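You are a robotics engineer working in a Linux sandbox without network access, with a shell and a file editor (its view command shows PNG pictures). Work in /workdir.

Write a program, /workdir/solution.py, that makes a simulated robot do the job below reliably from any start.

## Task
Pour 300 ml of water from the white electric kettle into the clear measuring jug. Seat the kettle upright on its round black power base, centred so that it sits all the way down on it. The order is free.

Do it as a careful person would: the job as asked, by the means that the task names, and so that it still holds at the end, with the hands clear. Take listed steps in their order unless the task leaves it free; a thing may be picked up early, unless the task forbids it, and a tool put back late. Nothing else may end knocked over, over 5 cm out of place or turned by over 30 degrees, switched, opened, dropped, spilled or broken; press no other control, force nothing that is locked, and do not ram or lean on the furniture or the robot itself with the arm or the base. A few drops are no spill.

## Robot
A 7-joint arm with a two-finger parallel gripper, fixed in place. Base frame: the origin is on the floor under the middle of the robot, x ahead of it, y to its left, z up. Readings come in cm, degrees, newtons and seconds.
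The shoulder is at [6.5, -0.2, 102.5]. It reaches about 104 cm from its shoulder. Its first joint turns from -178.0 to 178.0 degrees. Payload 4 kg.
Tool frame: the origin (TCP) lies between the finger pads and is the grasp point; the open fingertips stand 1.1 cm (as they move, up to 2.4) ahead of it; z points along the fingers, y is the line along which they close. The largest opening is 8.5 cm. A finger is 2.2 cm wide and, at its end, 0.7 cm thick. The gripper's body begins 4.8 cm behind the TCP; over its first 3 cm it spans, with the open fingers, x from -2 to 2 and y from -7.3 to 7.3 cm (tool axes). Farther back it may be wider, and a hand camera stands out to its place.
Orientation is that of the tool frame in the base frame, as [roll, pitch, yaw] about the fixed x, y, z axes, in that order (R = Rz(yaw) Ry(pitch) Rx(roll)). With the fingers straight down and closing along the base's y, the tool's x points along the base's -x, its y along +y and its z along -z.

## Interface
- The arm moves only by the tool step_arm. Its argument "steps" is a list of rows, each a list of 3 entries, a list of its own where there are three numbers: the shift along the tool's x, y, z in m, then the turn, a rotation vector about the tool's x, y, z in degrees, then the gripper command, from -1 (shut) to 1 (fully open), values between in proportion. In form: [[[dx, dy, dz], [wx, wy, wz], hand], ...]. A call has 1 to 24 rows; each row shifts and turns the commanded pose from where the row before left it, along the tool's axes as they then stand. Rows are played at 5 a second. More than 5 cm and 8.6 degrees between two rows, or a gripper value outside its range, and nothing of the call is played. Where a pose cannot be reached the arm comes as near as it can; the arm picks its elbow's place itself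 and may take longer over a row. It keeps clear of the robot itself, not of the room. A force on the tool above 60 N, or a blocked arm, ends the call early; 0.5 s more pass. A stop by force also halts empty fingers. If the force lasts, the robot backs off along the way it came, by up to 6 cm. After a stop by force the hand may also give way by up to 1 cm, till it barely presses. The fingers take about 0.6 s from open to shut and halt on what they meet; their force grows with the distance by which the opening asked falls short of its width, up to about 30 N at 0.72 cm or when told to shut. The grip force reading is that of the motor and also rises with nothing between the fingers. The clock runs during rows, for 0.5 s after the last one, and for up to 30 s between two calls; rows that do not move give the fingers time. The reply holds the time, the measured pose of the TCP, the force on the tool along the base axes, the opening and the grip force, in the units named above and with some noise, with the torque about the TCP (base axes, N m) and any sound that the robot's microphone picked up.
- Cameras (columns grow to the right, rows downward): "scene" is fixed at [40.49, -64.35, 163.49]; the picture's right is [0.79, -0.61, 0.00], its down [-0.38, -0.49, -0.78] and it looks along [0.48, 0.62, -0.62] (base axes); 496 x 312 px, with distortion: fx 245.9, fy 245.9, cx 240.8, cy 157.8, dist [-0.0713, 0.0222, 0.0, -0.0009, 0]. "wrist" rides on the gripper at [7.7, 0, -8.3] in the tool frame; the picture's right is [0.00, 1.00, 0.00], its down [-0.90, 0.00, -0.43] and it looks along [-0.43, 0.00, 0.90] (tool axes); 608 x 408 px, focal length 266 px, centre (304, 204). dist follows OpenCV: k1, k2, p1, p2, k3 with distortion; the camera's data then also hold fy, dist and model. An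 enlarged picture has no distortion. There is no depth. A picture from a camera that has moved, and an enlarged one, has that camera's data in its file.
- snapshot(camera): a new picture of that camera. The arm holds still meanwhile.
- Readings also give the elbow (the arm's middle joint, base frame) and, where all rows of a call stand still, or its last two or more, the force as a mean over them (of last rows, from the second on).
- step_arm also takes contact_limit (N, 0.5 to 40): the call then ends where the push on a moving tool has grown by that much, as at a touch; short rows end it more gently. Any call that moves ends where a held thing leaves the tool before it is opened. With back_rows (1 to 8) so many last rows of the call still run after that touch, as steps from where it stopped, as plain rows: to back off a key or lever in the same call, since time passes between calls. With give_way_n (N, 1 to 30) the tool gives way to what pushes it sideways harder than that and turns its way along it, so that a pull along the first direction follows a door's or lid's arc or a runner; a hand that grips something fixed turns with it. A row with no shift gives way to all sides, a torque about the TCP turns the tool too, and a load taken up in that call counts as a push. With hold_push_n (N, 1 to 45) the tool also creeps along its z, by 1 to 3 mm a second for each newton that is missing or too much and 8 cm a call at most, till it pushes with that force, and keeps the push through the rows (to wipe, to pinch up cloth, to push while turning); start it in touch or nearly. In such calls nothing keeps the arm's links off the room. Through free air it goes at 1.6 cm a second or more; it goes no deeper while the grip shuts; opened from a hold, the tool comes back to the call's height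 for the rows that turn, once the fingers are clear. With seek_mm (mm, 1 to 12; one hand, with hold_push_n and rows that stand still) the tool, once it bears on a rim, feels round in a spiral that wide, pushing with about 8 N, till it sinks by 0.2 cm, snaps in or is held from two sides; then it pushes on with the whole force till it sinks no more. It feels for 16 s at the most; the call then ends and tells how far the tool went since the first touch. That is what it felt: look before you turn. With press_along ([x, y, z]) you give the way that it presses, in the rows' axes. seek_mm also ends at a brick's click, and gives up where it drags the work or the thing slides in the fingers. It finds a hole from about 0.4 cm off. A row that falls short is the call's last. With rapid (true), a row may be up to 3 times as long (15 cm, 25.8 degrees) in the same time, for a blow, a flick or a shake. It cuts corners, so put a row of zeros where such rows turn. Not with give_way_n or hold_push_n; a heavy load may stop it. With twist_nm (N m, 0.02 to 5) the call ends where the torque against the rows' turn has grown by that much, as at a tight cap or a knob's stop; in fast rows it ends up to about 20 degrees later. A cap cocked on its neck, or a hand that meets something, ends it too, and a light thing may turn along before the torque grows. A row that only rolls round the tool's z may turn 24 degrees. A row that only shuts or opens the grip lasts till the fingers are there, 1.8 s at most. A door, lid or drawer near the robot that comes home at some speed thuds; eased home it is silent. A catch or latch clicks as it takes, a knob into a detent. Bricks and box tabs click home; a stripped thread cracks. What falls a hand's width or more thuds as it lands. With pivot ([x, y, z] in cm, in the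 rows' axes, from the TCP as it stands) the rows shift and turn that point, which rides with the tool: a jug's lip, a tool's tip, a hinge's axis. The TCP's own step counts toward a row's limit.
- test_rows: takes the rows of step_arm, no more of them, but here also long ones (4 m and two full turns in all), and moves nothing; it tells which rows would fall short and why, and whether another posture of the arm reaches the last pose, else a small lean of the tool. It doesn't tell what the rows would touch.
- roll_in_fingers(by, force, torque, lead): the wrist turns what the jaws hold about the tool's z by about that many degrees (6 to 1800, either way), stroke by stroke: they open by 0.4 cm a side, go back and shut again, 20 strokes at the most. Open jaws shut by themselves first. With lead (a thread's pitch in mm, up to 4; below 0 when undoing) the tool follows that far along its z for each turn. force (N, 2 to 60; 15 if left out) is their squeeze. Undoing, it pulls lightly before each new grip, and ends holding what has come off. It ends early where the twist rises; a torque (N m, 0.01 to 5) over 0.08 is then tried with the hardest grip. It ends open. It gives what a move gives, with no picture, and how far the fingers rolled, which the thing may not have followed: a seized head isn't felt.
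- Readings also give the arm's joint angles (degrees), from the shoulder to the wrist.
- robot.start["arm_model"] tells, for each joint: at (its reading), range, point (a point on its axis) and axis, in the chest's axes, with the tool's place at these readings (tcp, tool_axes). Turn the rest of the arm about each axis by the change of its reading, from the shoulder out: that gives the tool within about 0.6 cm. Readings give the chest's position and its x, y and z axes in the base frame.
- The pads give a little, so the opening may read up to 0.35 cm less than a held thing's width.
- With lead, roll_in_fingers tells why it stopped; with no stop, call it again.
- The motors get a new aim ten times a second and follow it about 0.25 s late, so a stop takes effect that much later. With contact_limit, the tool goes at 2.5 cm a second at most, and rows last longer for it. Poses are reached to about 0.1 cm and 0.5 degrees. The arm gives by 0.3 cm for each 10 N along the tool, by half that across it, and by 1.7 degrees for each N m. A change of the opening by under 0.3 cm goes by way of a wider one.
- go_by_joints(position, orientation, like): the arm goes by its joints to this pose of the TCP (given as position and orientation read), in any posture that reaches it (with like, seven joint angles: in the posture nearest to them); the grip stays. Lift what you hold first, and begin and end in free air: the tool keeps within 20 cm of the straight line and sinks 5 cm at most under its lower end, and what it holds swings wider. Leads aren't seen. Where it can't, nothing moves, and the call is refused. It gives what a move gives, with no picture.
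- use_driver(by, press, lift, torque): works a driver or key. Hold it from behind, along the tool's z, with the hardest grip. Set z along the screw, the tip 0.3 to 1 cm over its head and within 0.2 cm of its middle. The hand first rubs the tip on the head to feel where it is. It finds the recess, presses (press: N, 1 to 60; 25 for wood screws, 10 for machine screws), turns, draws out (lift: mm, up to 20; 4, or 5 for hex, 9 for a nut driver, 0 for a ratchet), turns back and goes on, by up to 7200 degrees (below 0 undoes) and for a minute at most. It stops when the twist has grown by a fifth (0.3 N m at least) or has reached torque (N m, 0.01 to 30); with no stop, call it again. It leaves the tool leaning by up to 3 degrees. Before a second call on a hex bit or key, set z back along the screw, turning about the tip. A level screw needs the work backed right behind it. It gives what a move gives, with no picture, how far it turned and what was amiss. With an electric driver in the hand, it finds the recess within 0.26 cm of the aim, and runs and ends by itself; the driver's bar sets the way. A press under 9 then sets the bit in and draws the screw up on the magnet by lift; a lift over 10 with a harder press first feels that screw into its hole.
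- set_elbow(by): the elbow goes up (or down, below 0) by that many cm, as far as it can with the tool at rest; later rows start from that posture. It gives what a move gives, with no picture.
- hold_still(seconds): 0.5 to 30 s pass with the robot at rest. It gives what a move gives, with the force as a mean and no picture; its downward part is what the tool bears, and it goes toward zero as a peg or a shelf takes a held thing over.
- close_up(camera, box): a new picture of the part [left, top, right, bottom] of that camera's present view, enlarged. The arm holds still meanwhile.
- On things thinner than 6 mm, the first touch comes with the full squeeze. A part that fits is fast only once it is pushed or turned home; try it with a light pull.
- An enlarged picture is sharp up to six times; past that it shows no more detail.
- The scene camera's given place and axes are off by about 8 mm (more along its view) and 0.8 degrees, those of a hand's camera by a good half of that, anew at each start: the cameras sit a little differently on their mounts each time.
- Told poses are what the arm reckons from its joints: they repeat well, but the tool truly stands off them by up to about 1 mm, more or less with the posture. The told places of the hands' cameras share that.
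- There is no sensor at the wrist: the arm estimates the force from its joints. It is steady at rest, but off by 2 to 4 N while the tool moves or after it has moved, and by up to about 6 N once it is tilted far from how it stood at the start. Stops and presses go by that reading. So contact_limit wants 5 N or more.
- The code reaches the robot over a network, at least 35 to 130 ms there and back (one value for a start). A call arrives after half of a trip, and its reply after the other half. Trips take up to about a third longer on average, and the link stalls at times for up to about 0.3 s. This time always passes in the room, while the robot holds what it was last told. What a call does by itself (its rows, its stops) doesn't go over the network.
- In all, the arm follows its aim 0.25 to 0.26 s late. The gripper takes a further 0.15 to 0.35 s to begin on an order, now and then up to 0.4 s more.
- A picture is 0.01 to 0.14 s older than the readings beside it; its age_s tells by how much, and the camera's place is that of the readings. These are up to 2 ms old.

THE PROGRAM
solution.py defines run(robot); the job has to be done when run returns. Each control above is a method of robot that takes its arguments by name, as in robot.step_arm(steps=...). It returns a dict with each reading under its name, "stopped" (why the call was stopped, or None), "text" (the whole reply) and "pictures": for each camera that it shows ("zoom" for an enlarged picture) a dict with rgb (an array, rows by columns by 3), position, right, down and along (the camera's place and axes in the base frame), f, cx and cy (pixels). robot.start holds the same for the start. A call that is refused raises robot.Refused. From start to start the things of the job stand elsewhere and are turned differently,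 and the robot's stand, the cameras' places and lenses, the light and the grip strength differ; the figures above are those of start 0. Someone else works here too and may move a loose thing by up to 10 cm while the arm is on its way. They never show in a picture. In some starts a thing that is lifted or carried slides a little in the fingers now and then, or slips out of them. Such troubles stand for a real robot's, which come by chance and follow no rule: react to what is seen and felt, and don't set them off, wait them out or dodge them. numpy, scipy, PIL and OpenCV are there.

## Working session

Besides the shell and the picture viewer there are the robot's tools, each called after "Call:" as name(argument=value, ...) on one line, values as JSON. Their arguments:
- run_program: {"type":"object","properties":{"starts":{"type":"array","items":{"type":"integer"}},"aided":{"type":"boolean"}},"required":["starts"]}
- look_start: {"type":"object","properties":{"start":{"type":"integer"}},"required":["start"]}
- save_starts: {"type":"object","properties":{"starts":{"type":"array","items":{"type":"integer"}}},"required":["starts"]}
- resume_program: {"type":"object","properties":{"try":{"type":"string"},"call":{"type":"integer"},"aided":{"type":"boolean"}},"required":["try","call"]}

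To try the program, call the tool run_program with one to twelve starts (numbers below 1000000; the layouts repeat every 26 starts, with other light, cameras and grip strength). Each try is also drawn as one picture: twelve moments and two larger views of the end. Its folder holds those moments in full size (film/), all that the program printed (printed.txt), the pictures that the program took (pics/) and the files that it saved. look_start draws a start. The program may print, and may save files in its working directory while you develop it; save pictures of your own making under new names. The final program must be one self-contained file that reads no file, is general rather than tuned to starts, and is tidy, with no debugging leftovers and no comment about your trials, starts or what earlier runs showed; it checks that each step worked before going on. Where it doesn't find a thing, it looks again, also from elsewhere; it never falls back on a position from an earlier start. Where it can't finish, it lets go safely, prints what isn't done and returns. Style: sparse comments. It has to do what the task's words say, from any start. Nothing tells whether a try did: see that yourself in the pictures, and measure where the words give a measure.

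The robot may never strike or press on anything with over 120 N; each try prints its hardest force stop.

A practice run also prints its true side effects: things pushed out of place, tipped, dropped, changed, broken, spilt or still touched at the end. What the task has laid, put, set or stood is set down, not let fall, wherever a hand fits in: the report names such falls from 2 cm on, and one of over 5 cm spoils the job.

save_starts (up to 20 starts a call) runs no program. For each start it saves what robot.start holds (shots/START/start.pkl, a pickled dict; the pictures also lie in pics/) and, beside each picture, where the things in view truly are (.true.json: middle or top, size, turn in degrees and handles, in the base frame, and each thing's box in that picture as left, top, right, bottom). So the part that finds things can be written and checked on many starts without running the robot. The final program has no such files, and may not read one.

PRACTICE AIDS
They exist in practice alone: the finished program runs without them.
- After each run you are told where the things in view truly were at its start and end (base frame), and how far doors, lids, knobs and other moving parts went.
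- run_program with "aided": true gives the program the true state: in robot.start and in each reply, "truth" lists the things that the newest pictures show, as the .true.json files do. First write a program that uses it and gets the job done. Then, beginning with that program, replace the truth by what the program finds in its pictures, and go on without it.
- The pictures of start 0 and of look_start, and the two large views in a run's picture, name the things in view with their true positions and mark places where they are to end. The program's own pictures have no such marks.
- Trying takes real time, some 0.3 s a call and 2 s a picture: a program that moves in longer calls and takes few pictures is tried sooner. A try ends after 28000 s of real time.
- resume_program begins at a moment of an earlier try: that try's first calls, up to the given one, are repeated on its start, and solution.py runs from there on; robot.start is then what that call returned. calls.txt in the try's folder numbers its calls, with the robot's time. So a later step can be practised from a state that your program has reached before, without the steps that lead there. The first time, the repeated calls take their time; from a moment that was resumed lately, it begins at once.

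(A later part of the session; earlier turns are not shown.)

```bash
cd /workdir/dev; cat p0_head.py p1_kin.py p2_arm.py p3_view.py
```

```text
"""Pour 300 ml from the kettle into the measuring jug, then seat the kettle on its base.

Lengths are in cm and angles in degrees, in the robot's base frame.
"""
import cv2
import numpy as np
from scipy.interpolate import CubicSpline
from scipy.ndimage import gaussian_filter1d
from scipy.optimize import least_squares
from scipy.spatial import KDTree
from scipy.spatial.transform import Rotation

UP = np.array([0.0, 0.0, 1.0])
COUNTER = 88.0
OVERHEAD = COUNTER + 26


class Trouble(Exception):
    """A step did not work."""


def turn(vector):
    return Rotation.from_rotvec(vector, degrees=True).as_matrix()


def turn_of(matrix):
    return Rotation.from_matrix(matrix).as_rotvec(degrees=True)


def unit(vectors):
    return vectors / (np.linalg.norm(vectors, axis=-1, keepdims=True) + 1e-9)


def level_dir(angle):
    a = np.radians(angle)
    return np.stack([np.cos(a), np.sin(a), np.zeros_like(a)], -1)


def bearing(vector):
    return np.degrees(np.arctan2(vector[1], vector[0]))


def wrap(angle):
    return (angle + 180) % 360 - 180


def pose(position, axes=np.eye(3)):
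    out = np.eye(4)
    out[:3, :3], out[:3, 3] = axes, position
    return out


def apply(frame, points):
    return np.asarray(points) @ frame[:3, :3].T + frame[:3, 3]


def shifted(frame, by):
    return pose(frame[:3, 3] + by, frame[:3, :3])


def nudged(frame, by):
    return frame @ pose(by[:3], turn(by[3:]))


def apart(a, b):
    return np.linalg.norm(a[:3, 3] - b[:3, 3])


def lean(frame):
    return np.degrees(np.arccos(min(1, frame[2, 2])))


def tool_axes(heading, dip):
    """Fingers point along heading, dip degrees below level, the camera on top."""
    return turn(heading * UP) @ turn([0, 90 + dip, 0]) @ turn(180 * UP)


def between(a, b, count):
    """count poses on the straight way from a to b, the last being b."""
    t = np.arange(1, count + 1)[:, None] / count
    out = np.tile(np.eye(4), (count, 1, 1))
    out[:, :3, :3] = a[:3, :3] @ turn(t * turn_of(a[:3, :3].T @ b[:3, :3]))
    out[:, :3, 3] = a[:3, 3] + t * (b[:3, 3] - a[:3, 3])
    return out


def densify(start, stops, cm, degrees):
    out = []
    for stop in stops:
        angle = np.linalg.norm(turn_of(start[:3, :3].T @ stop[:3, :3]))
        out.extend(between(start, stop, int(np.ceil(max(apart(start, stop) / cm, angle / degrees, 0.01) - 1e-6))))
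        start = stop
    return out


class Kinematics:
    """The arm's model; every method works on many postures at once."""

    def __init__(self, start):
        model = start["arm_model"]
        chest = pose(start["chest position"], np.array(start["chest axes"]).T)
        self.at = np.array(model["at"])
        self.low, self.high = np.array(model["range"]).T
        self.points = apply(chest, model["point"])
        self.axes = np.array(model["axis"]) @ chest[:3, :3].T
        self.tool = chest @ pose(model["tcp"], turn(turn_of(np.array(model["tool_axes"]).T)))
        tool, points = self.forward(np.zeros((1, 7)))
        self.shoulder = np.r_[points[0, 0, :2], points[0, 1, 2]]
        self.upper, self.fore, self.hand = np.diff(np.r_[points[0, 1::2, 2], tool[0, 2, 3]])

    def forward(self, q):
        """Tool poses and the places of the joints."""
        frame = np.tile(np.eye(4), (len(q), 1, 1))
        points = np.empty((len(q), 7, 3))
        for i in range(7):
            points[:, i] = frame[:, :3, :3] @ self.points[i] + frame[:, :3, 3]
            frame[:, :3, :3] = frame[:, :3, :3] @ turn(np.outer(q[:, i] - self.at[i], self.axes[i]))
            frame[:, :3, 3] = points[:, i] - frame[:, :3, :3] @ self.points[i]
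        return frame @ self.tool, points

    def inverse(self, poses, bend):
        """Joint angles with the elbow at its highest and the wrist bent up (-1) or down (1)."""
        wrist = poses[:, :3, 3] - self.hand * poses[:, :3, 2] - self.shoulder
        cosine = ((wrist ** 2).sum(1) - self.upper ** 2 - self.fore ** 2) / (2 * self.upper * self.fore)
        elbow = np.arccos(np.clip(cosine, -1, 1))
        swing = np.arctan2(wrist[:, 1], wrist[:, 0])
        lean = (np.arctan2(np.hypot(wrist[:, 0], wrist[:, 1]), wrist[:, 2])
                - np.arctan2(self.fore * np.sin(elbow), self.upper + self.fore * np.cos(elbow)))
        forearm = Rotation.from_euler("ZY", np.c_[swing, lean + elbow]).as_matrix()
        m = forearm.transpose(0, 2, 1) @ poses[:, :3, :3]
        return np.degrees(np.c_[swing, lean, 0 * lean, elbow, -np.arctan2(bend * m[:, 1, 2], bend * m[:, 0, 2]),
                                bend * np.arccos(np.clip(m[:, 2, 2], -1, 1)),
                                np.arctan2(bend * m[:, 2, 1], bend * m[:, 2, 0])])

    def margin(self, q):
        """Degrees left to the nearest joint limit; a nearly straight elbow counts as one."""
        room = np.minimum(q - self.low, self.high - q)
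        room[:, 3] = np.minimum(2 * (self.high[3] - q[:, 3]), q[:, 3] - 15)
        return room.min(1)


def lowest(tools):
    return (placed(tools, HAND_BALLS)[..., 2] - HAND_BALLS[:, 3]).min(1)


class Arm:
    """Moves the tool to absolute poses and keeps track of the commanded one."""

    def __init__(self, robot):
        self.robot = robot
        self.kin = Kinematics(robot.start)
        self.reply = robot.start
        self.aim = self.measured()
        self.grip = 1.0

    def measured(self):
        axes = Rotation.from_euler("xyz", self.reply["orientation"], degrees=True).as_matrix()
        return pose(self.reply["position"], axes)

    def joints(self):
        return np.array(self.reply["joint angles"], float)

    def rows(self, poses):
        rows, before = [], self.aim
        for after in poses:
            step = np.linalg.inv(before) @ after
            rows.append([(step[:3, 3] / 100).tolist(), turn_of(step[:3, :3]).tolist(), self.grip])
            before = after
        return rows

    def attempt(self, stops, cm=4.0, degrees=8.0, settle=0, **options):
        """Go through the stops at so much a row; False if the way was cut short."""
        poses = densify(self.aim, stops, cm, degrees)
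        poses += poses[-1:] * settle
        for i in range(0, len(poses), 24):
            part = poses[i:i + 24]
            self.reply = self.robot.step_arm(steps=self.rows(part), **options)
            if self.reply["stopped"] or "out of reach" in self.reply["text"]:
                self.aim = self.measured()
                return False
            self.aim = part[-1]
        return True

    def follow(self, stops, **options):
        if not self.attempt(stops, **options):
            raise Trouble(f"a move was cut short ({self.reply['stopped'] or 'out of reach'})")

    def reachable(self, stops):
        return "every row is in reach" in self.robot.test_rows(steps=self.rows(stops))["text"]

    def fingers(self, opening):
        self.grip = float(np.clip(opening / 4.25 - 1, -1, 1))
        self.reply = self.robot.step_arm(steps=self.rows([self.aim]))

    def push(self):
        """The upward force on the tool at rest."""
        self.reply = self.robot.hold_still(seconds=0.5)
        return self.reply["mean force"][2]

    def raise_elbow(self):
        top = self.kin.forward(self.kin.inverse(self.aim[None], 1))[1][0, 3]
        if np.linalg.norm(top - self.reply["elbow"]) > 5:
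            try:
                self.reply = self.robot.set_elbow(by=max(1.0, float(top[2] - self.reply["elbow"][2]) + 0.5))
            except self.robot.Refused:
                pass

    def hop(self, q, halvings=2):
        """Go by joints to a posture, in halves where the whole way is refused."""
        goal = self.kin.forward(q[None])[0][0]
        angles = Rotation.from_matrix(goal[:3, :3]).as_euler("xyz", degrees=True)
        try:
            self.reply = self.robot.go_by_joints(position=goal[:3, 3].tolist(), orientation=angles.tolist(),
                                                 like=q.tolist())
        except self.robot.Refused:
            half = (self.joints() + q) / 2
            clear = halvings > 0 and lowest(self.kin.forward(half[None])[0])[0] > OVERHEAD
            return clear and self.hop(half, halvings - 1) and self.hop(q, halvings - 1)
        self.aim = self.measured()
        return not self.reply["stopped"]

    def glide(self, q, *beyond):
        """Follow the way that evenly turning joints would take, raised where the hand would hang low."""
        count = int(np.clip(np.abs(q - self.joints()).max() / 15 + 1, 1, 22))
        way = self.kin.forward(np.linspace(self.joints(), q, count + 1)[1:])[0]
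        way[:, 2, 3] += np.maximum(0, OVERHEAD - lowest(way))
        way = [*way[:count - len(beyond)], *beyond]
        return self.reachable(way) and self.attempt(way)

    def travel(self, goal, bend, slack=60):
        """Take the empty hand to a pose in free air, with the joints within slack of their planned angles."""
        now, q = self.joints(), self.kin.inverse(goal[None], bend)[0]
        if bend * now[5] < 0:
            # The wrist is bent over to its other side high up, where nothing is in its way.
            move = self.glide if bend < 0 else self.hop
            if move(np.r_[now[0] - now[2], 12, 0, 62, now[4], -35 * bend, now[6]]):
                move(np.r_[self.joints()[:5], 55 * bend, self.joints()[6]])
        if bend * self.joints()[5] > 0 and self.glide(q, goal):
            return np.abs(self.joints() - q).max() < slack or self.hop(q, 0) or np.abs(self.joints() - q).max() < 100
        return self.hop(q)

    def swing(self, goal):
        """Take the level hand to a pose by circling the shoulder, with room left for the elbow."""
        reach = [tool[:3, 3] - self.kin.shoulder for tool in (self.aim, goal)]
        ends = [(bearing(r), np.hypot(*r[:2]), r[2], wrap(bearing(tool[:3, 2]) - bearing(r)))
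                for r, tool in zip(reach, (self.aim, goal))]
        way = []
        for around, radius, height, aside in np.linspace(*ends, 12)[1:-1]:
            along, across = self.kin.hand * level_dir(aside)[:2]
            radius = max(radius, along + np.sqrt(max(0, 29 ** 2 - across ** 2)))
            way.append(pose(self.kin.shoulder + radius * level_dir(around) + height * UP,
                            turn((around + aside - bearing(goal[:3, 2])) * UP) @ goal[:3, :3]))
        self.follow(way + [goal], cm=2.5, degrees=5)
        self.raise_elbow()


class View:
    """One picture; mount is the camera's measured shift and turn from where it is said to be."""

    def __init__(self, picture, wrist=True, mount=np.zeros(6), holding=False):
        self.wrist, self.holding = wrist, holding
        self.focal = picture["f"]
        self.centre = np.array([picture["cx"], picture["cy"]]) - 0.5
        self.lens = np.c_[self.focal * np.eye(3, 2), np.r_[self.centre, 1]]
        self.distortion = np.array(picture.get("dist", np.zeros(5)), float)
        self.rgb = picture["rgb"]
        if self.distortion.any():
            self.rgb = cv2.undistort(self.rgb, self.lens, self.distortion)
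        self.gray = cv2.cvtColor(self.rgb.astype(np.float32), cv2.COLOR_RGB2GRAY)
        axes = turn(turn_of(np.array([picture[name] for name in ("right", "down", "along")]).T))
        self.frame = nudged(pose(picture["position"], axes), mount)

    def pixels(self, points):
        local = (points - self.frame[:3, 3]) @ self.frame[:3, :3]
        return self.centre + self.focal * local[..., :2] / np.maximum(local[..., 2:], 0.1)

    def shows(self, pixels):
        """Inside the picture and not behind the fingers or the kettle on them."""
        across, down = np.moveaxis((pixels - self.centre) / self.focal, -1, 0)
        inside = ((pixels > 2) & (pixels < np.array(self.gray.shape[::-1]) - 3)).all(-1)
        if self.holding:
            return inside & (down < -0.1)
        free = (down < 0.1 + 0.5 * np.maximum(0, np.abs(across) - 0.55)) | (np.abs(across) < 0.28)
        return inside & free if self.wrist else inside

    def box(self, points):
        """The part of the camera's own, distorted picture that holds the points."""
        local = apply(np.linalg.inv(self.frame), points)
        pixels = cv2.projectPoints(local, np.zeros(3), np.zeros(3), self.lens, self.distortion)[0][:, 0]
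        size = np.array(self.gray.shape[::-1])
        low = np.clip(pixels.min(0), 0, size - 40)
        return [int(x) for x in np.r_[low, np.clip(pixels.max(0), low + 40, size)]]

    def sample(self, image, pixels):
        return cv2.remap(image, pixels.astype(np.float32), None, cv2.INTER_LINEAR, borderMode=cv2.BORDER_REPLICATE)


CELL = 0.4
GRID = np.stack(np.meshgrid(np.arange(5, 110, CELL), np.arange(-80, 80, CELL)), -1)


def ring_votes(views, radius, height, dark):
    """For each cell of GRID, how well the views show a level circle round it."""
    reach = int(radius / CELL) + 3
    offsets = CELL * (np.arange(-reach, reach + 1) + 1j * np.arange(-reach, reach + 1)[:, None])
    band = np.exp(-((np.abs(offsets) - radius) / CELL) ** 2).astype(np.float32)
    band /= band.sum()
    kernel = band * np.exp(1j * np.angle(offsets) * (1 if dark else 2))
    points = np.dstack([GRID, np.full(GRID.shape[:2], height)])
    field, count = 0, 0
    for view in views:
        pixels = view.pixels(points)
        seen = view.shows(pixels)
        flat = cv2.GaussianBlur(view.sample(cv2.GaussianBlur(view.gray, (0, 0), 0.6), pixels), (0, 0), 0.6)
        rows, columns = np.gradient(flat)
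        slope = columns + 1j * rows
        slope /= np.hypot(np.abs(slope), 0.3 * flat + 3 if dark else 1.5)
        field, count = field + seen * (slope if dark else slope ** 2), count + seen
    votes = sum(cv2.filter2D(part(field), -1, part(kernel)) for part in (np.real, np.imag))
    return votes / (cv2.filter2D(count.astype(np.float32), -1, band) + 1.5)
```

```bash
cd /workdir/dev; cat p4_fit.py p5_things.py p6_tall.py p7_plan.py
```

```text
FIXED = np.zeros(6)
FLAT = [1, 1, 0, 0, 0, 0]
NEARLY = [0.5, 0.5, 0.3, 0.3, 0.3, 0]
TILTING = [1, 1, 0.3, 3, 3, 0]
LEANING = [1, 1, 0.7, 5, 5, 5]
WIDE = (3, 2, 1.2, 0.8, 0.4, 0.3)


def ring(radius, height, keep=None):
    """Points of a level circle, with the ways along it and out of it."""
    out = level_dir(np.arange(0.0, 360, 4))
    out = out if keep is None else out[keep(out)]
    return np.stack([radius * out + height * UP, np.cross(UP, out), out], 1)


def tube(path, radius, eye):
    """The same for both borders of a round bar, as seen from eye."""
    along = unit(np.gradient(path, axis=0))
    sight = unit(np.cross(along, np.cross(eye - path, along)))
    lean = radius / np.sum(sight * (eye - path), 1, keepdims=True)
    sides = [lean * sight + side * np.sqrt(np.abs(1 - lean ** 2)) * np.cross(along, sight) for side in (1, -1)]
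    return np.concatenate([np.stack([path + radius * out, along, out], 1) for out in sides])


def edges(view, outline, frame, reach):
    """Where the picture has an edge within reach of each point of an outline.

    Outlines of black parts point from dark to light; the clear jug's edges may go either way.
    """
    marks, dark = outline(apply(np.linalg.inv(frame), view.frame[:3, 3]))
    pixels = view.pixels(apply(frame, marks[:, 0]))
    seen = view.shows(pixels)
    if seen.sum() < 8:
        return None
    marks, pixels = marks[seen], pixels[seen]
    along, out = (view.pixels(apply(frame, marks[:, 0] + 0.05 * marks[:, i])) - pixels for i in (1, 2))
    normal = unit(along[:, ::-1] * [1, -1])
    normal *= np.sign(np.sum(normal * out, 1, keepdims=True))
    scale = np.median(np.linalg.norm(along, axis=1)) / 0.05
    step = max(0.5, reach * scale / 16)
    offsets = step * np.arange(-20, 21)
    profile = view.sample(cv2.GaussianBlur(view.gray, (0, 0), max(0.6, step)),
                          pixels[:, None] + normal[:, None] * offsets[:, None])
    if dark:
        light = np.maximum(profile.max(1, keepdims=True), 0.4 * np.median(view.gray[::4, ::4]))
        slope = np.gradient(np.maximum(profile / light, 0.33), axis=1) / 0.04
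    else:
        slope = np.abs(cv2.blur(np.gradient(profile, axis=1), (1, 3)))
    best = np.argmax((slope * np.exp(-0.5 * (offsets / max(reach * scale, 2)) ** 2))[:, 1:-1], 1) + 1
    before, peak, after = (slope[np.arange(len(best)), best + i] for i in (-1, 0, 1))
    shift = offsets[best] + step * np.clip((after - before) / (2 * (2 * peak - before - after) + 1e-6), -1, 1)
    weight = np.clip(peak, 0, 1)
    slack = max(0.7, 0.25 * reach * scale)
    return marks[:, 0], pixels + normal * shift[:, None], normal * (weight / slack)[:, None], weight * (np.abs(shift) < 2 * slack)


def fit(views, things, reaches, mount=np.zeros(6)):
    """Lay outlines on the pictures' edges.

    things holds (outline, pose, how far each of its six freedoms may be off); mount is the same for the camera.
    Returns the poses, the share of each outline that met an edge, and the camera's shift.
    """
    spread = np.array([thing[2] for thing in things] + [mount], float)
    cameras = [view.frame for view in views]

    def place(x):
        shifts = x.reshape(-1, 6) * spread
        for view, camera in zip(views, cameras):
            view.frame = nudged(camera, shifts[-1])
        return [nudged(thing[1], shift) for thing, shift in zip(things, shifts)]

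    def misfit(x):
        frames = place(x)
        return np.concatenate([x] + [np.sum((view.pixels(apply(frames[i], points)) - found) * normal, 1)
                                     for view, i, (points, found, normal, _) in pairs])

    x = np.zeros(spread.size)
    for reach in reaches:
        frames = place(x)
        pairs = [(view, i, edges(view, thing[0], frames[i], reach)) for view in views for i, thing in enumerate(things)]
        pairs = [pair for pair in pairs if pair[2]]
        x = least_squares(misfit, x, loss="cauchy", max_nfev=8).x
    shares = [np.mean(np.concatenate([[0.0]] + [pair[2][3] for pair in pairs if pair[1] == i])) for i in range(len(things))]
    return place(x), shares, x[-6:] * mount


HANDLE = CubicSpline([0, 2.3, 4.5, 6.9, 10.6, 14.4, 16.8, 18.9, 20.7], [
    (7.0, 0, 17.82), (9.26, 0, 17.87), (11.34, 0, 17.14), (12.2, 0, 14.98), (12.42, 0, 11.29), (12.61, 0, 7.51),
    (11.98, 0, 5.22), (10.21, 0, 4.16), (8.41, 0, 3.84)])(np.linspace(0.3, 20.5, 44))


def handle_outline(eye):
    marks = tube(HANDLE, 1.1, eye)
    sight = eye - marks[:, 0]
    ahead = np.clip(-np.sum(marks[:, 0, :2] * sight[:, :2], 1) / np.sum(sight[:, :2] ** 2, 1), 0, 1)
    x, y, z = (marks[:, 0] + ahead[:, None] * sight).T
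    past_body = (np.hypot(x, y) > 7.9 - 0.085 * z) | (z > 20.5) | (ahead == 0)
    past_handle = np.linalg.norm(np.cross(HANDLE - marks[:, :1], unit(sight)[:, None]), axis=-1).min(1) > 1
    return marks[past_body & past_handle], True


def kettle_outline(eye):
    """The kettle stands on its origin with the handle toward x."""
    lid = ring(5.92, 19.66, lambda out: (np.abs(out[:, 0] - 0.175) < 0.775) & (eye[2] > 24))
    band = ring(7.8, 1.28, lambda out: out @ eye > 10 + 0.1 * eye[2])
    band[:, 2] = UP
    return np.concatenate([handle_outline(eye)[0], lid, band]), True


def base_outline(eye):
    return np.concatenate([ring(8.98, 2.1, lambda out: out @ eye < 8), ring(8.98, 0.1, lambda out: out @ eye > 10)]), True


def jug_outline(eye):
    heights = np.linspace(0.8, 13, 30)[:, None]
    sides = tube(heights * UP, 4.96 + 0.073 * heights, eye * [1, 1, 0] + 7 * UP)
    return np.concatenate([ring(6, 14.54), ring(4.91, 0.1, lambda out: out @ eye > 0), sides]), False


def contrast(views, outline, frame):
    """How much lighter the pictures are just outside an outline than just inside."""
    gains = []
    for view in views:
        marks = outline(apply(np.linalg.inv(frame), view.frame[:3, 3]))[0]
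        pixels = view.pixels(apply(frame, marks[:, None, 0] + marks[:, None, 2] * [[-0.7], [0.7]]))
        inside, outside = view.sample(view.gray, pixels)[view.shows(pixels).all(1)].T
        gains.append((outside - inside) / (outside + inside + 40))
    return np.mean(np.concatenate(gains + [np.zeros(20)]))


def peaks(votes, count):
    votes, found = votes.copy(), []
    for _ in range(count):
        best = np.unravel_index(votes.argmax(), votes.shape)
        found.append((np.r_[GRID[best], COUNTER], votes[best]))
        votes[np.linalg.norm(GRID - GRID[best], axis=-1) < 6] = -1
    return found


def jug_places(views, taken):
    """The likeliest places of the jug, best first."""
    votes = ring_votes(views, 5.9, 102.5, False) + cv2.dilate(ring_votes(views, 4.7, 88.2, False), np.ones((3, 3)))
    found = []
    for place, vote in [peak for peak in peaks(votes, 16) if np.linalg.norm(peak[0] - taken, axis=1).min() > 12][:6]:
        (jug,), (share,), _ = fit(views, [(jug_outline, pose(place), FLAT)], (0.8, 0.4))
        found.append((vote + share, jug[:3, 3]))
    note('places', *sorted(f[0] for f in found)[:-4:-1])
    return [place for _, place in sorted(found, key=lambda entry: -entry[0])]


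def search(view, outline, frame, reach):
    """Slide an outline over the counter to where the picture shows it best; also tells how well."""
    marks, dark = outline(apply(np.linalg.inv(frame), view.frame[:3, 3]))
    points = apply(frame, marks[:, 0])
    along, out = ((view.pixels(apply(frame, marks[:, 0] + 0.05 * marks[:, i])) - view.pixels(points)) @ [1, 1j] for i in (1, 2))
    normal = 1j * along / np.abs(along) * np.sign(np.imag(out / along))
    flat = cv2.GaussianBlur(view.gray, (0, 0), max(0.8, 0.2 * view.focal / np.linalg.norm(frame[:3, 3] - view.frame[:3, 3])))
    rows, columns = np.gradient(flat)
    slope = (columns + 1j * rows) / np.hypot(np.hypot(rows, columns), 0.1 * flat + 2 if dark else 0.6)
    shifts = np.mgrid[-reach:reach:0.3, -reach:reach:0.3, 0:1].reshape(3, -1).T
    pixels = view.pixels(points + shifts[:, None])
    seen = view.shows(pixels)
    met = (view.sample(slope.real, pixels) + 1j * view.sample(slope.imag, pixels)) / normal
    scores = (seen * np.real(met if dark else met ** 2)).sum(1) / np.maximum(seen.sum(1), 0.7 * len(points))
    return shifted(frame, shifts[scores.argmax()]), scores.max()


LEVELS = np.arange(1.2, 9, 0.03)


def wall_steps(view, jug):
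    """For each level, how much less red light there is just inside the jug's far and near walls than outside."""
    red = cv2.GaussianBlur(np.log(view.rgb[..., 0] + 8.0), (0, 0), 0.8)
    toward = bearing(apply(np.linalg.inv(jug), view.frame[:3, 3]))
    out, heights = level_dir(toward + np.r_[120:241:2, -60:61:2]), LEVELS[:, None, None]
    outside, inside = (view.pixels(apply(jug, (4.7 + 0.072 * heights + by) * out + heights * UP)) for by in (0.1, -0.1))
    return cv2.blur(view.sample(red, outside) - view.sample(red, inside), (3, 1)) * view.shows(outside)


def water_in(steps):
    """The ml up to the water's edge, or None. Ripples move its far and near sides apart by equal amounts."""
    far, near = gaussian_filter1d(np.tanh(steps / 0.025).reshape(len(LEVELS), 2, -1).mean(2).clip(0), 2, axis=0).T
    scores = np.sqrt(np.outer(far, near)) * np.exp(-((LEVELS[:, None] - LEVELS - 0.2) / 1.2) ** 4)
    level = LEVELS[list(np.unravel_index(scores.argmax(), scores.shape))].mean()
    note('water', scores.max(), level, np.diff(LEVELS[list(np.unravel_index(scores.argmax(), scores.shape))])[0])
    return np.pi * (4.73 + 0.036 * (level + 0.5)) ** 2 * (level - 0.5) if scores.max() > 0.6 else None


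def tall_things(views, known):
    """Rows of x, y and top for what stands well above the counter, by comparing neighbouring views.

    known holds the places and radii of things to leave out.
    """
    heights = np.r_[0, 30, 50, 65, 75, 82, np.arange(COUNTER - 1, COUNTER + 24, 1.2)]
    details = [cv2.GaussianBlur(v.gray, (0, 0), 1) - cv2.GaussianBlur(v.gray, (0, 0), 3) for v in views]
    aims = np.array([apply(view.frame, [0, 0, 90]) for view in views])
    pixels = np.stack(np.meshgrid(*(np.arange(0, n, 2) for n in views[0].gray.shape[::-1])), -1)
    cells = []
    for view, detail, aim in zip(views, details, aims):
        rays = np.dstack([(pixels - view.centre) / view.focal, np.ones(pixels.shape[:2])]) @ view.frame[:3, :3].T
        rays /= np.maximum(-rays[..., 2:], 0.1)
        eye, own, scores = view.frame[:3, 3], detail[::2, ::2], []
        for height in heights:
            total = count = 0
            for i in np.argsort(np.linalg.norm(aims - aim, axis=1))[1:4]:
                there = views[i].pixels(eye + rays * (eye[2] - height))
                other, seen = views[i].sample(details[i], there), views[i].shows(there)
                total += seen * cv2.blur(2 * own * other, (5, 5)) / (cv2.blur(own ** 2 + other ** 2, (5, 5)) + 8)
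                count += seen
            scores.append(total / np.maximum(count, 1.6))
        scores = np.array(scores)
        top = heights[scores.argmax(0)]
        sure = (scores.max(0) > np.maximum(0.45, scores[heights < COUNTER + 5].max(0) + 0.15)) & view.shows(pixels)
        cells.append(np.unique(np.round((eye + rays[sure] * (eye[2] - top[sure, None])) / 2), axis=0))
    cells, counts = np.unique(np.concatenate(cells), axis=0, return_counts=True)
    cells = 2 * cells[counts >= 2][::-1]
    posts = cells[np.unique(cells[:, :2], axis=0, return_index=True)[1]]
    for place, radius in known:
        posts = posts[np.linalg.norm(posts[:, :2] - place[:2], axis=1) > radius]
    return posts[KDTree(posts).query_ball_point(posts, 6.1, return_length=True) > 5]


CARRY = 106.0
SEAT = 1.7 * UP
LIP = np.array([-8.0, 0.0, 19.6])
HEADINGS = np.arange(-180.0, 180, 5)
DIPS = np.array([0, 12, 24, 38])
HAND_BALLS = np.array([[0, 4.5, 0, 1.5], [0, -4.5, 0, 1.5], [0, 5.3, -5, 2.2], [0, -5.3, -5, 2.2], [7.7, 0, -10, 4],
                       [0, 0, -10, 4.5], [0, 0, -17, 4.5], [0, 0, -24, 4.5], [0, 0, -31, 5.5]])
KETTLE_BALLS = np.r_[np.c_[6.4 * level_dir(HEADINGS[::9]) + 1.5 * UP, np.full(8, 1.6)],
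                     [[0, 0, 8, 7.2], [0, 0, 15, 6.6], [5.8, -10, 2.5, 1.5], [12.4, 0, 7, 1.5], [12.2, 0, 14, 1.5]]]

# The tool in the kettle's frame: on the top of the handle, or level with both fingers through it.
PINCHES = [pose([9.3, 0, 17.9], tool_axes(heading, dip)) for heading, dip in ((0, 90), (0, 76), (180, 72))]
HOOK = pose([9.2, 1.8, 11.3], turn([-90, 0, 0]))


def placed(frames, balls):
    return balls[:, :3] @ frames[..., :3, :3].swapaxes(-1, -2) + frames[..., None, :3, 3]


def standing(place, yaw):
    return pose(place, turn(yaw * UP))


def spin(yaw):
    return standing(0 * UP, yaw)


def hung(tilt=0.0):
    """The hook once the kettle has settled on the fingers under its weight."""
    sag = [np.interp(tilt, [0, 64], ends) for ends in ([-2.5, -1], [-5.5, 1.5], [-8.5, -2.5])]
    return pose([10, 0, 17], turn(sag).T) @ pose([-9.7, -0.15, -17]) @ HOOK


def hooking(kettle, dip):
    """The tool's way into the handle; it starts dipped, so that the wrist comes down last."""
    return [kettle @ pose([0, -back, up]) @ nudged(HOOK, [0, 0, 0, -dip * part, 0, 0])
            for back, up, part in ((9, 22, 1), (8.5, 11, 0.75), (8, 0, 0.5), (4, 0, 0.25), (0, 0, 0))]


def hovering(tool, shoulder):
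    """Above a pinch, leaning out so that the wrist stays in its range."""
    axes = turn(20 * unit(np.cross(tool[:3, 3] - shoulder, UP))) @ tool[:3, :3]
    return pose(tool[:3, 3] - 14 * axes[:, 2], axes)


def pouring(jug, yaw, tilt):
    """The kettle tilted, with its lip over the jug and its foot clear of the rim."""
    rise = 18.8 * max(0, (np.cos(np.radians(tilt)) - 0.4) / 0.6)
    lip = standing(jug + 2 * level_dir(yaw) + (18.8 + rise) * UP, yaw)
    return lip @ pose([0, 0, 0], turn([0, -tilt, 0])) @ pose(-LIP)


def lowering(kettle, shoulder):
    """The kettle's way down to a pose; far out it slants in under anything that overhangs the place."""
    out = (kettle[:3, 3] - shoulder) * [1, 1, 0]
    out = unit(out) * np.clip((np.linalg.norm(out) - 55) / 20, 0, 1)
    top = standing(np.r_[kettle[:2, 3], CARRY] - 5 * out, bearing(kettle[:3, 0]))
    return np.array([top, shifted(kettle, 3 * UP - 2 * out), shifted(kettle, 1.7 * UP), kettle])


class Planner:
    """Chooses among ways by how near they come to the joints' limits and to the things around."""

    def __init__(self, kin, posts, jug):
        self.kin = kin
        posts = posts[np.linalg.norm(posts[:, :2] - jug[:2], axis=1) > 11]
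        rim = np.concatenate([jug + radius * level_dir(HEADINGS[::3]) + 14.5 * UP for radius in (3, 6, 9.5)])
        self.tree = KDTree(np.concatenate([np.r_[posts, rim] - depth * UP for depth in range(0, 18, 3)]))

    def crowding(self, frames, balls):
        gaps = self.tree.query(placed(frames, balls), distance_upper_bound=12)[0] - balls[:, 3]
        return (np.maximum(0, 4.5 - gaps.min(1)) ** 3).sum(1) / 20

    def cost(self, tools, kettles=None, bend=-1):
        """One figure for each way, given as tool poses and those of the kettle with them."""
        tools = np.array(tools)
        q = np.unwrap(self.kin.inverse(tools.reshape(-1, 4, 4), bend).reshape(len(tools), -1, 7), period=360, axis=1)
        margin = self.kin.margin(q.reshape(-1, 7)).reshape(len(tools), -1).min(1)
        cost = (np.maximum(0, 25 - margin) / 8) ** 2 + 100 * (margin < 5) + self.crowding(tools, HAND_BALLS)
        if kettles is None:
            return cost
        kettles = np.array(kettles)
        reach = np.linalg.norm((kettles @ [0, 0, 10, 1])[..., :2] - self.kin.shoulder[:2], axis=-1).min(1)
        return cost + self.crowding(kettles, KETTLE_BALLS) + (np.maximum(0, 26 - reach) / 3) ** 2

    def carried(self, kettles):
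        return self.cost(np.array(kettles) @ hung(), kettles)

    def entry(self, kettles):
        """For each kettle, the cost of the hand's best way into the handle, and that way's dip."""
        costs = np.array([self.cost([hooking(kettle, dip) for kettle in kettles]) for dip in DIPS])
        costs += np.abs(DIPS - 24)[:, None] / 30
        return costs.min(0), DIPS[costs.argmin(0)]

    def pinching(self, kettles):
        """The cost of each pinch on each kettle."""
        return np.array([self.cost([[tool, shifted(tool, 6 * UP), hovering(tool, self.kin.shoulder)]
                                    for tool in kettles @ pinch], kettles[:, None], 1) for pinch in PINCHES])

    def grab(self, kettle, base):
        """How to slide and then turn the kettle so that it can be hooked, and with which pinch."""
        ahead, middle, plans = bearing(base - kettle[:3, 3]), len(HEADINGS) // 2, []
        for slide in [0 * UP] + [cm * level_dir(ahead + aside) for cm in (4, 8, 12) for aside in (-45, 0, 45)]:
            turned = np.array([shifted(kettle, slide) @ spin(angle) for angle in HEADINGS])
            steps = np.maximum(self.pinching(turned), self.pinching(kettle[None]))
            moves = np.c_[np.maximum.accumulate(steps[:, middle::-1], 1)[:, :0:-1], np.maximum.accumulate(steps[:, middle:], 1)]
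            moves += 1 + np.abs(HEADINGS) / 90 + np.linalg.norm(slide) / 3 + 0.2 * np.arange(len(PINCHES))[:, None]
            costs = ((HEADINGS != 0) | slide.any()) * moves.min(0) + self.entry(turned)[0]
            costs += self.carried([[shifted(k, (CARRY - COUNTER) * UP)] for k in turned])
            best = costs.argmin()
            plans.append((costs[best], slide, HEADINGS[best], PINCHES[moves[:, best].argmin()]))
        return min(plans, key=lambda plan: plan[0])

    def pour(self, jug):
        """The kettle's heading for pouring."""
        costs = self.carried([[pouring(jug, yaw, tilt) for tilt in (0, 35, 60, 85)] for yaw in HEADINGS])
        return HEADINGS[np.argmin(costs + 0.3 * (np.roll(costs, 1) + np.roll(costs, -1)).clip(0, 10))]

    def seat(self, base, upright):
        """The kettle's way onto its base, with the hand coming from the open side of the counter.

        On a base that lies aslant it comes down square to it, or else upright so as to press it flat.
        """
        seat = base @ pose(SEAT)
        if upright:
            seat = pose(seat[:3, 3] + 7 * np.sin(np.radians(lean(base))) * UP)
        ways = np.array([lowering(seat @ spin(yaw), self.kin.shoulder) for yaw in HEADINGS])
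        handle = wrap(bearing(base[:3, 3] - self.kin.shoulder) - HEADINGS)
        costs = self.carried(ways) + self.entry(ways[:, -1])[0]
        return ways[np.argmin(costs + np.abs(handle - 100) / 40 + 100 * ((handle < 85) | (handle > 140)))]

    def hiding(self, kettles, target, eye):
        """How much of the kettle, the hand and the arm stands between the eye and the target."""
        tools = kettles @ hung()
        joints = self.kin.forward(self.kin.inverse(tools, -1))[1]
        links = np.linspace(joints[:, [1, 3]], joints[:, [3, 5]], 5, axis=1).reshape(len(tools), -1, 3)
        offsets = np.concatenate([placed(kettles, KETTLE_BALLS), placed(tools, HAND_BALLS), links], 1) - target
        radii = np.r_[KETTLE_BALLS[:, 3], HAND_BALLS[:, 3], np.full(10, 7)]
        gaps = np.linalg.norm(np.cross(offsets, unit(eye - target)), axis=-1) - radii
        return np.maximum(0, 7 - gaps.min(1)) ** 2 / 4

    def aside(self, kettle, jug, eye):
        """The least shift of the kettle that lets the eye see into the jug."""
        shifts = np.mgrid[-24:25:6, -24:25:6, 0:13:6].reshape(3, -1).T
        ways = np.array([between(kettle, shifted(kettle, shift), 3) for shift in shifts])
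        costs = self.carried(ways) + self.hiding(ways[:, -1], jug + 3 * UP, eye)
        return shifts[np.argmin(costs + np.linalg.norm(shifts, axis=1) / 15)]

    def view_base(self, place, distance):
        """Where to hold the kettle so that the hand's camera looks past it at a place."""
        tools = np.array([standing(np.r_[place[:2], CARRY], angle) @ hung() for angle in HEADINGS])
        tools[:, :2, 3] = place[:2] - tools[:, :2, :3] @ [5, 0, distance]
        kettles = tools @ np.linalg.inv(hung())
        askew = np.abs(wrap(bearing(place - self.kin.shoulder) - HEADINGS - 110))
        return kettles[np.argmin(self.carried(kettles[:, None]) + askew / 60)]

    def view_jug(self, jug):
        """Where the empty hand's camera looks into the jug at a slant."""
        tools = np.array([pose(jug - 21 * level_dir(angle) + 27 * UP, tool_axes(angle, 60)) for angle in HEADINGS])
        return tools[self.cost(tools[:, None], bend=1).argmin()]
```

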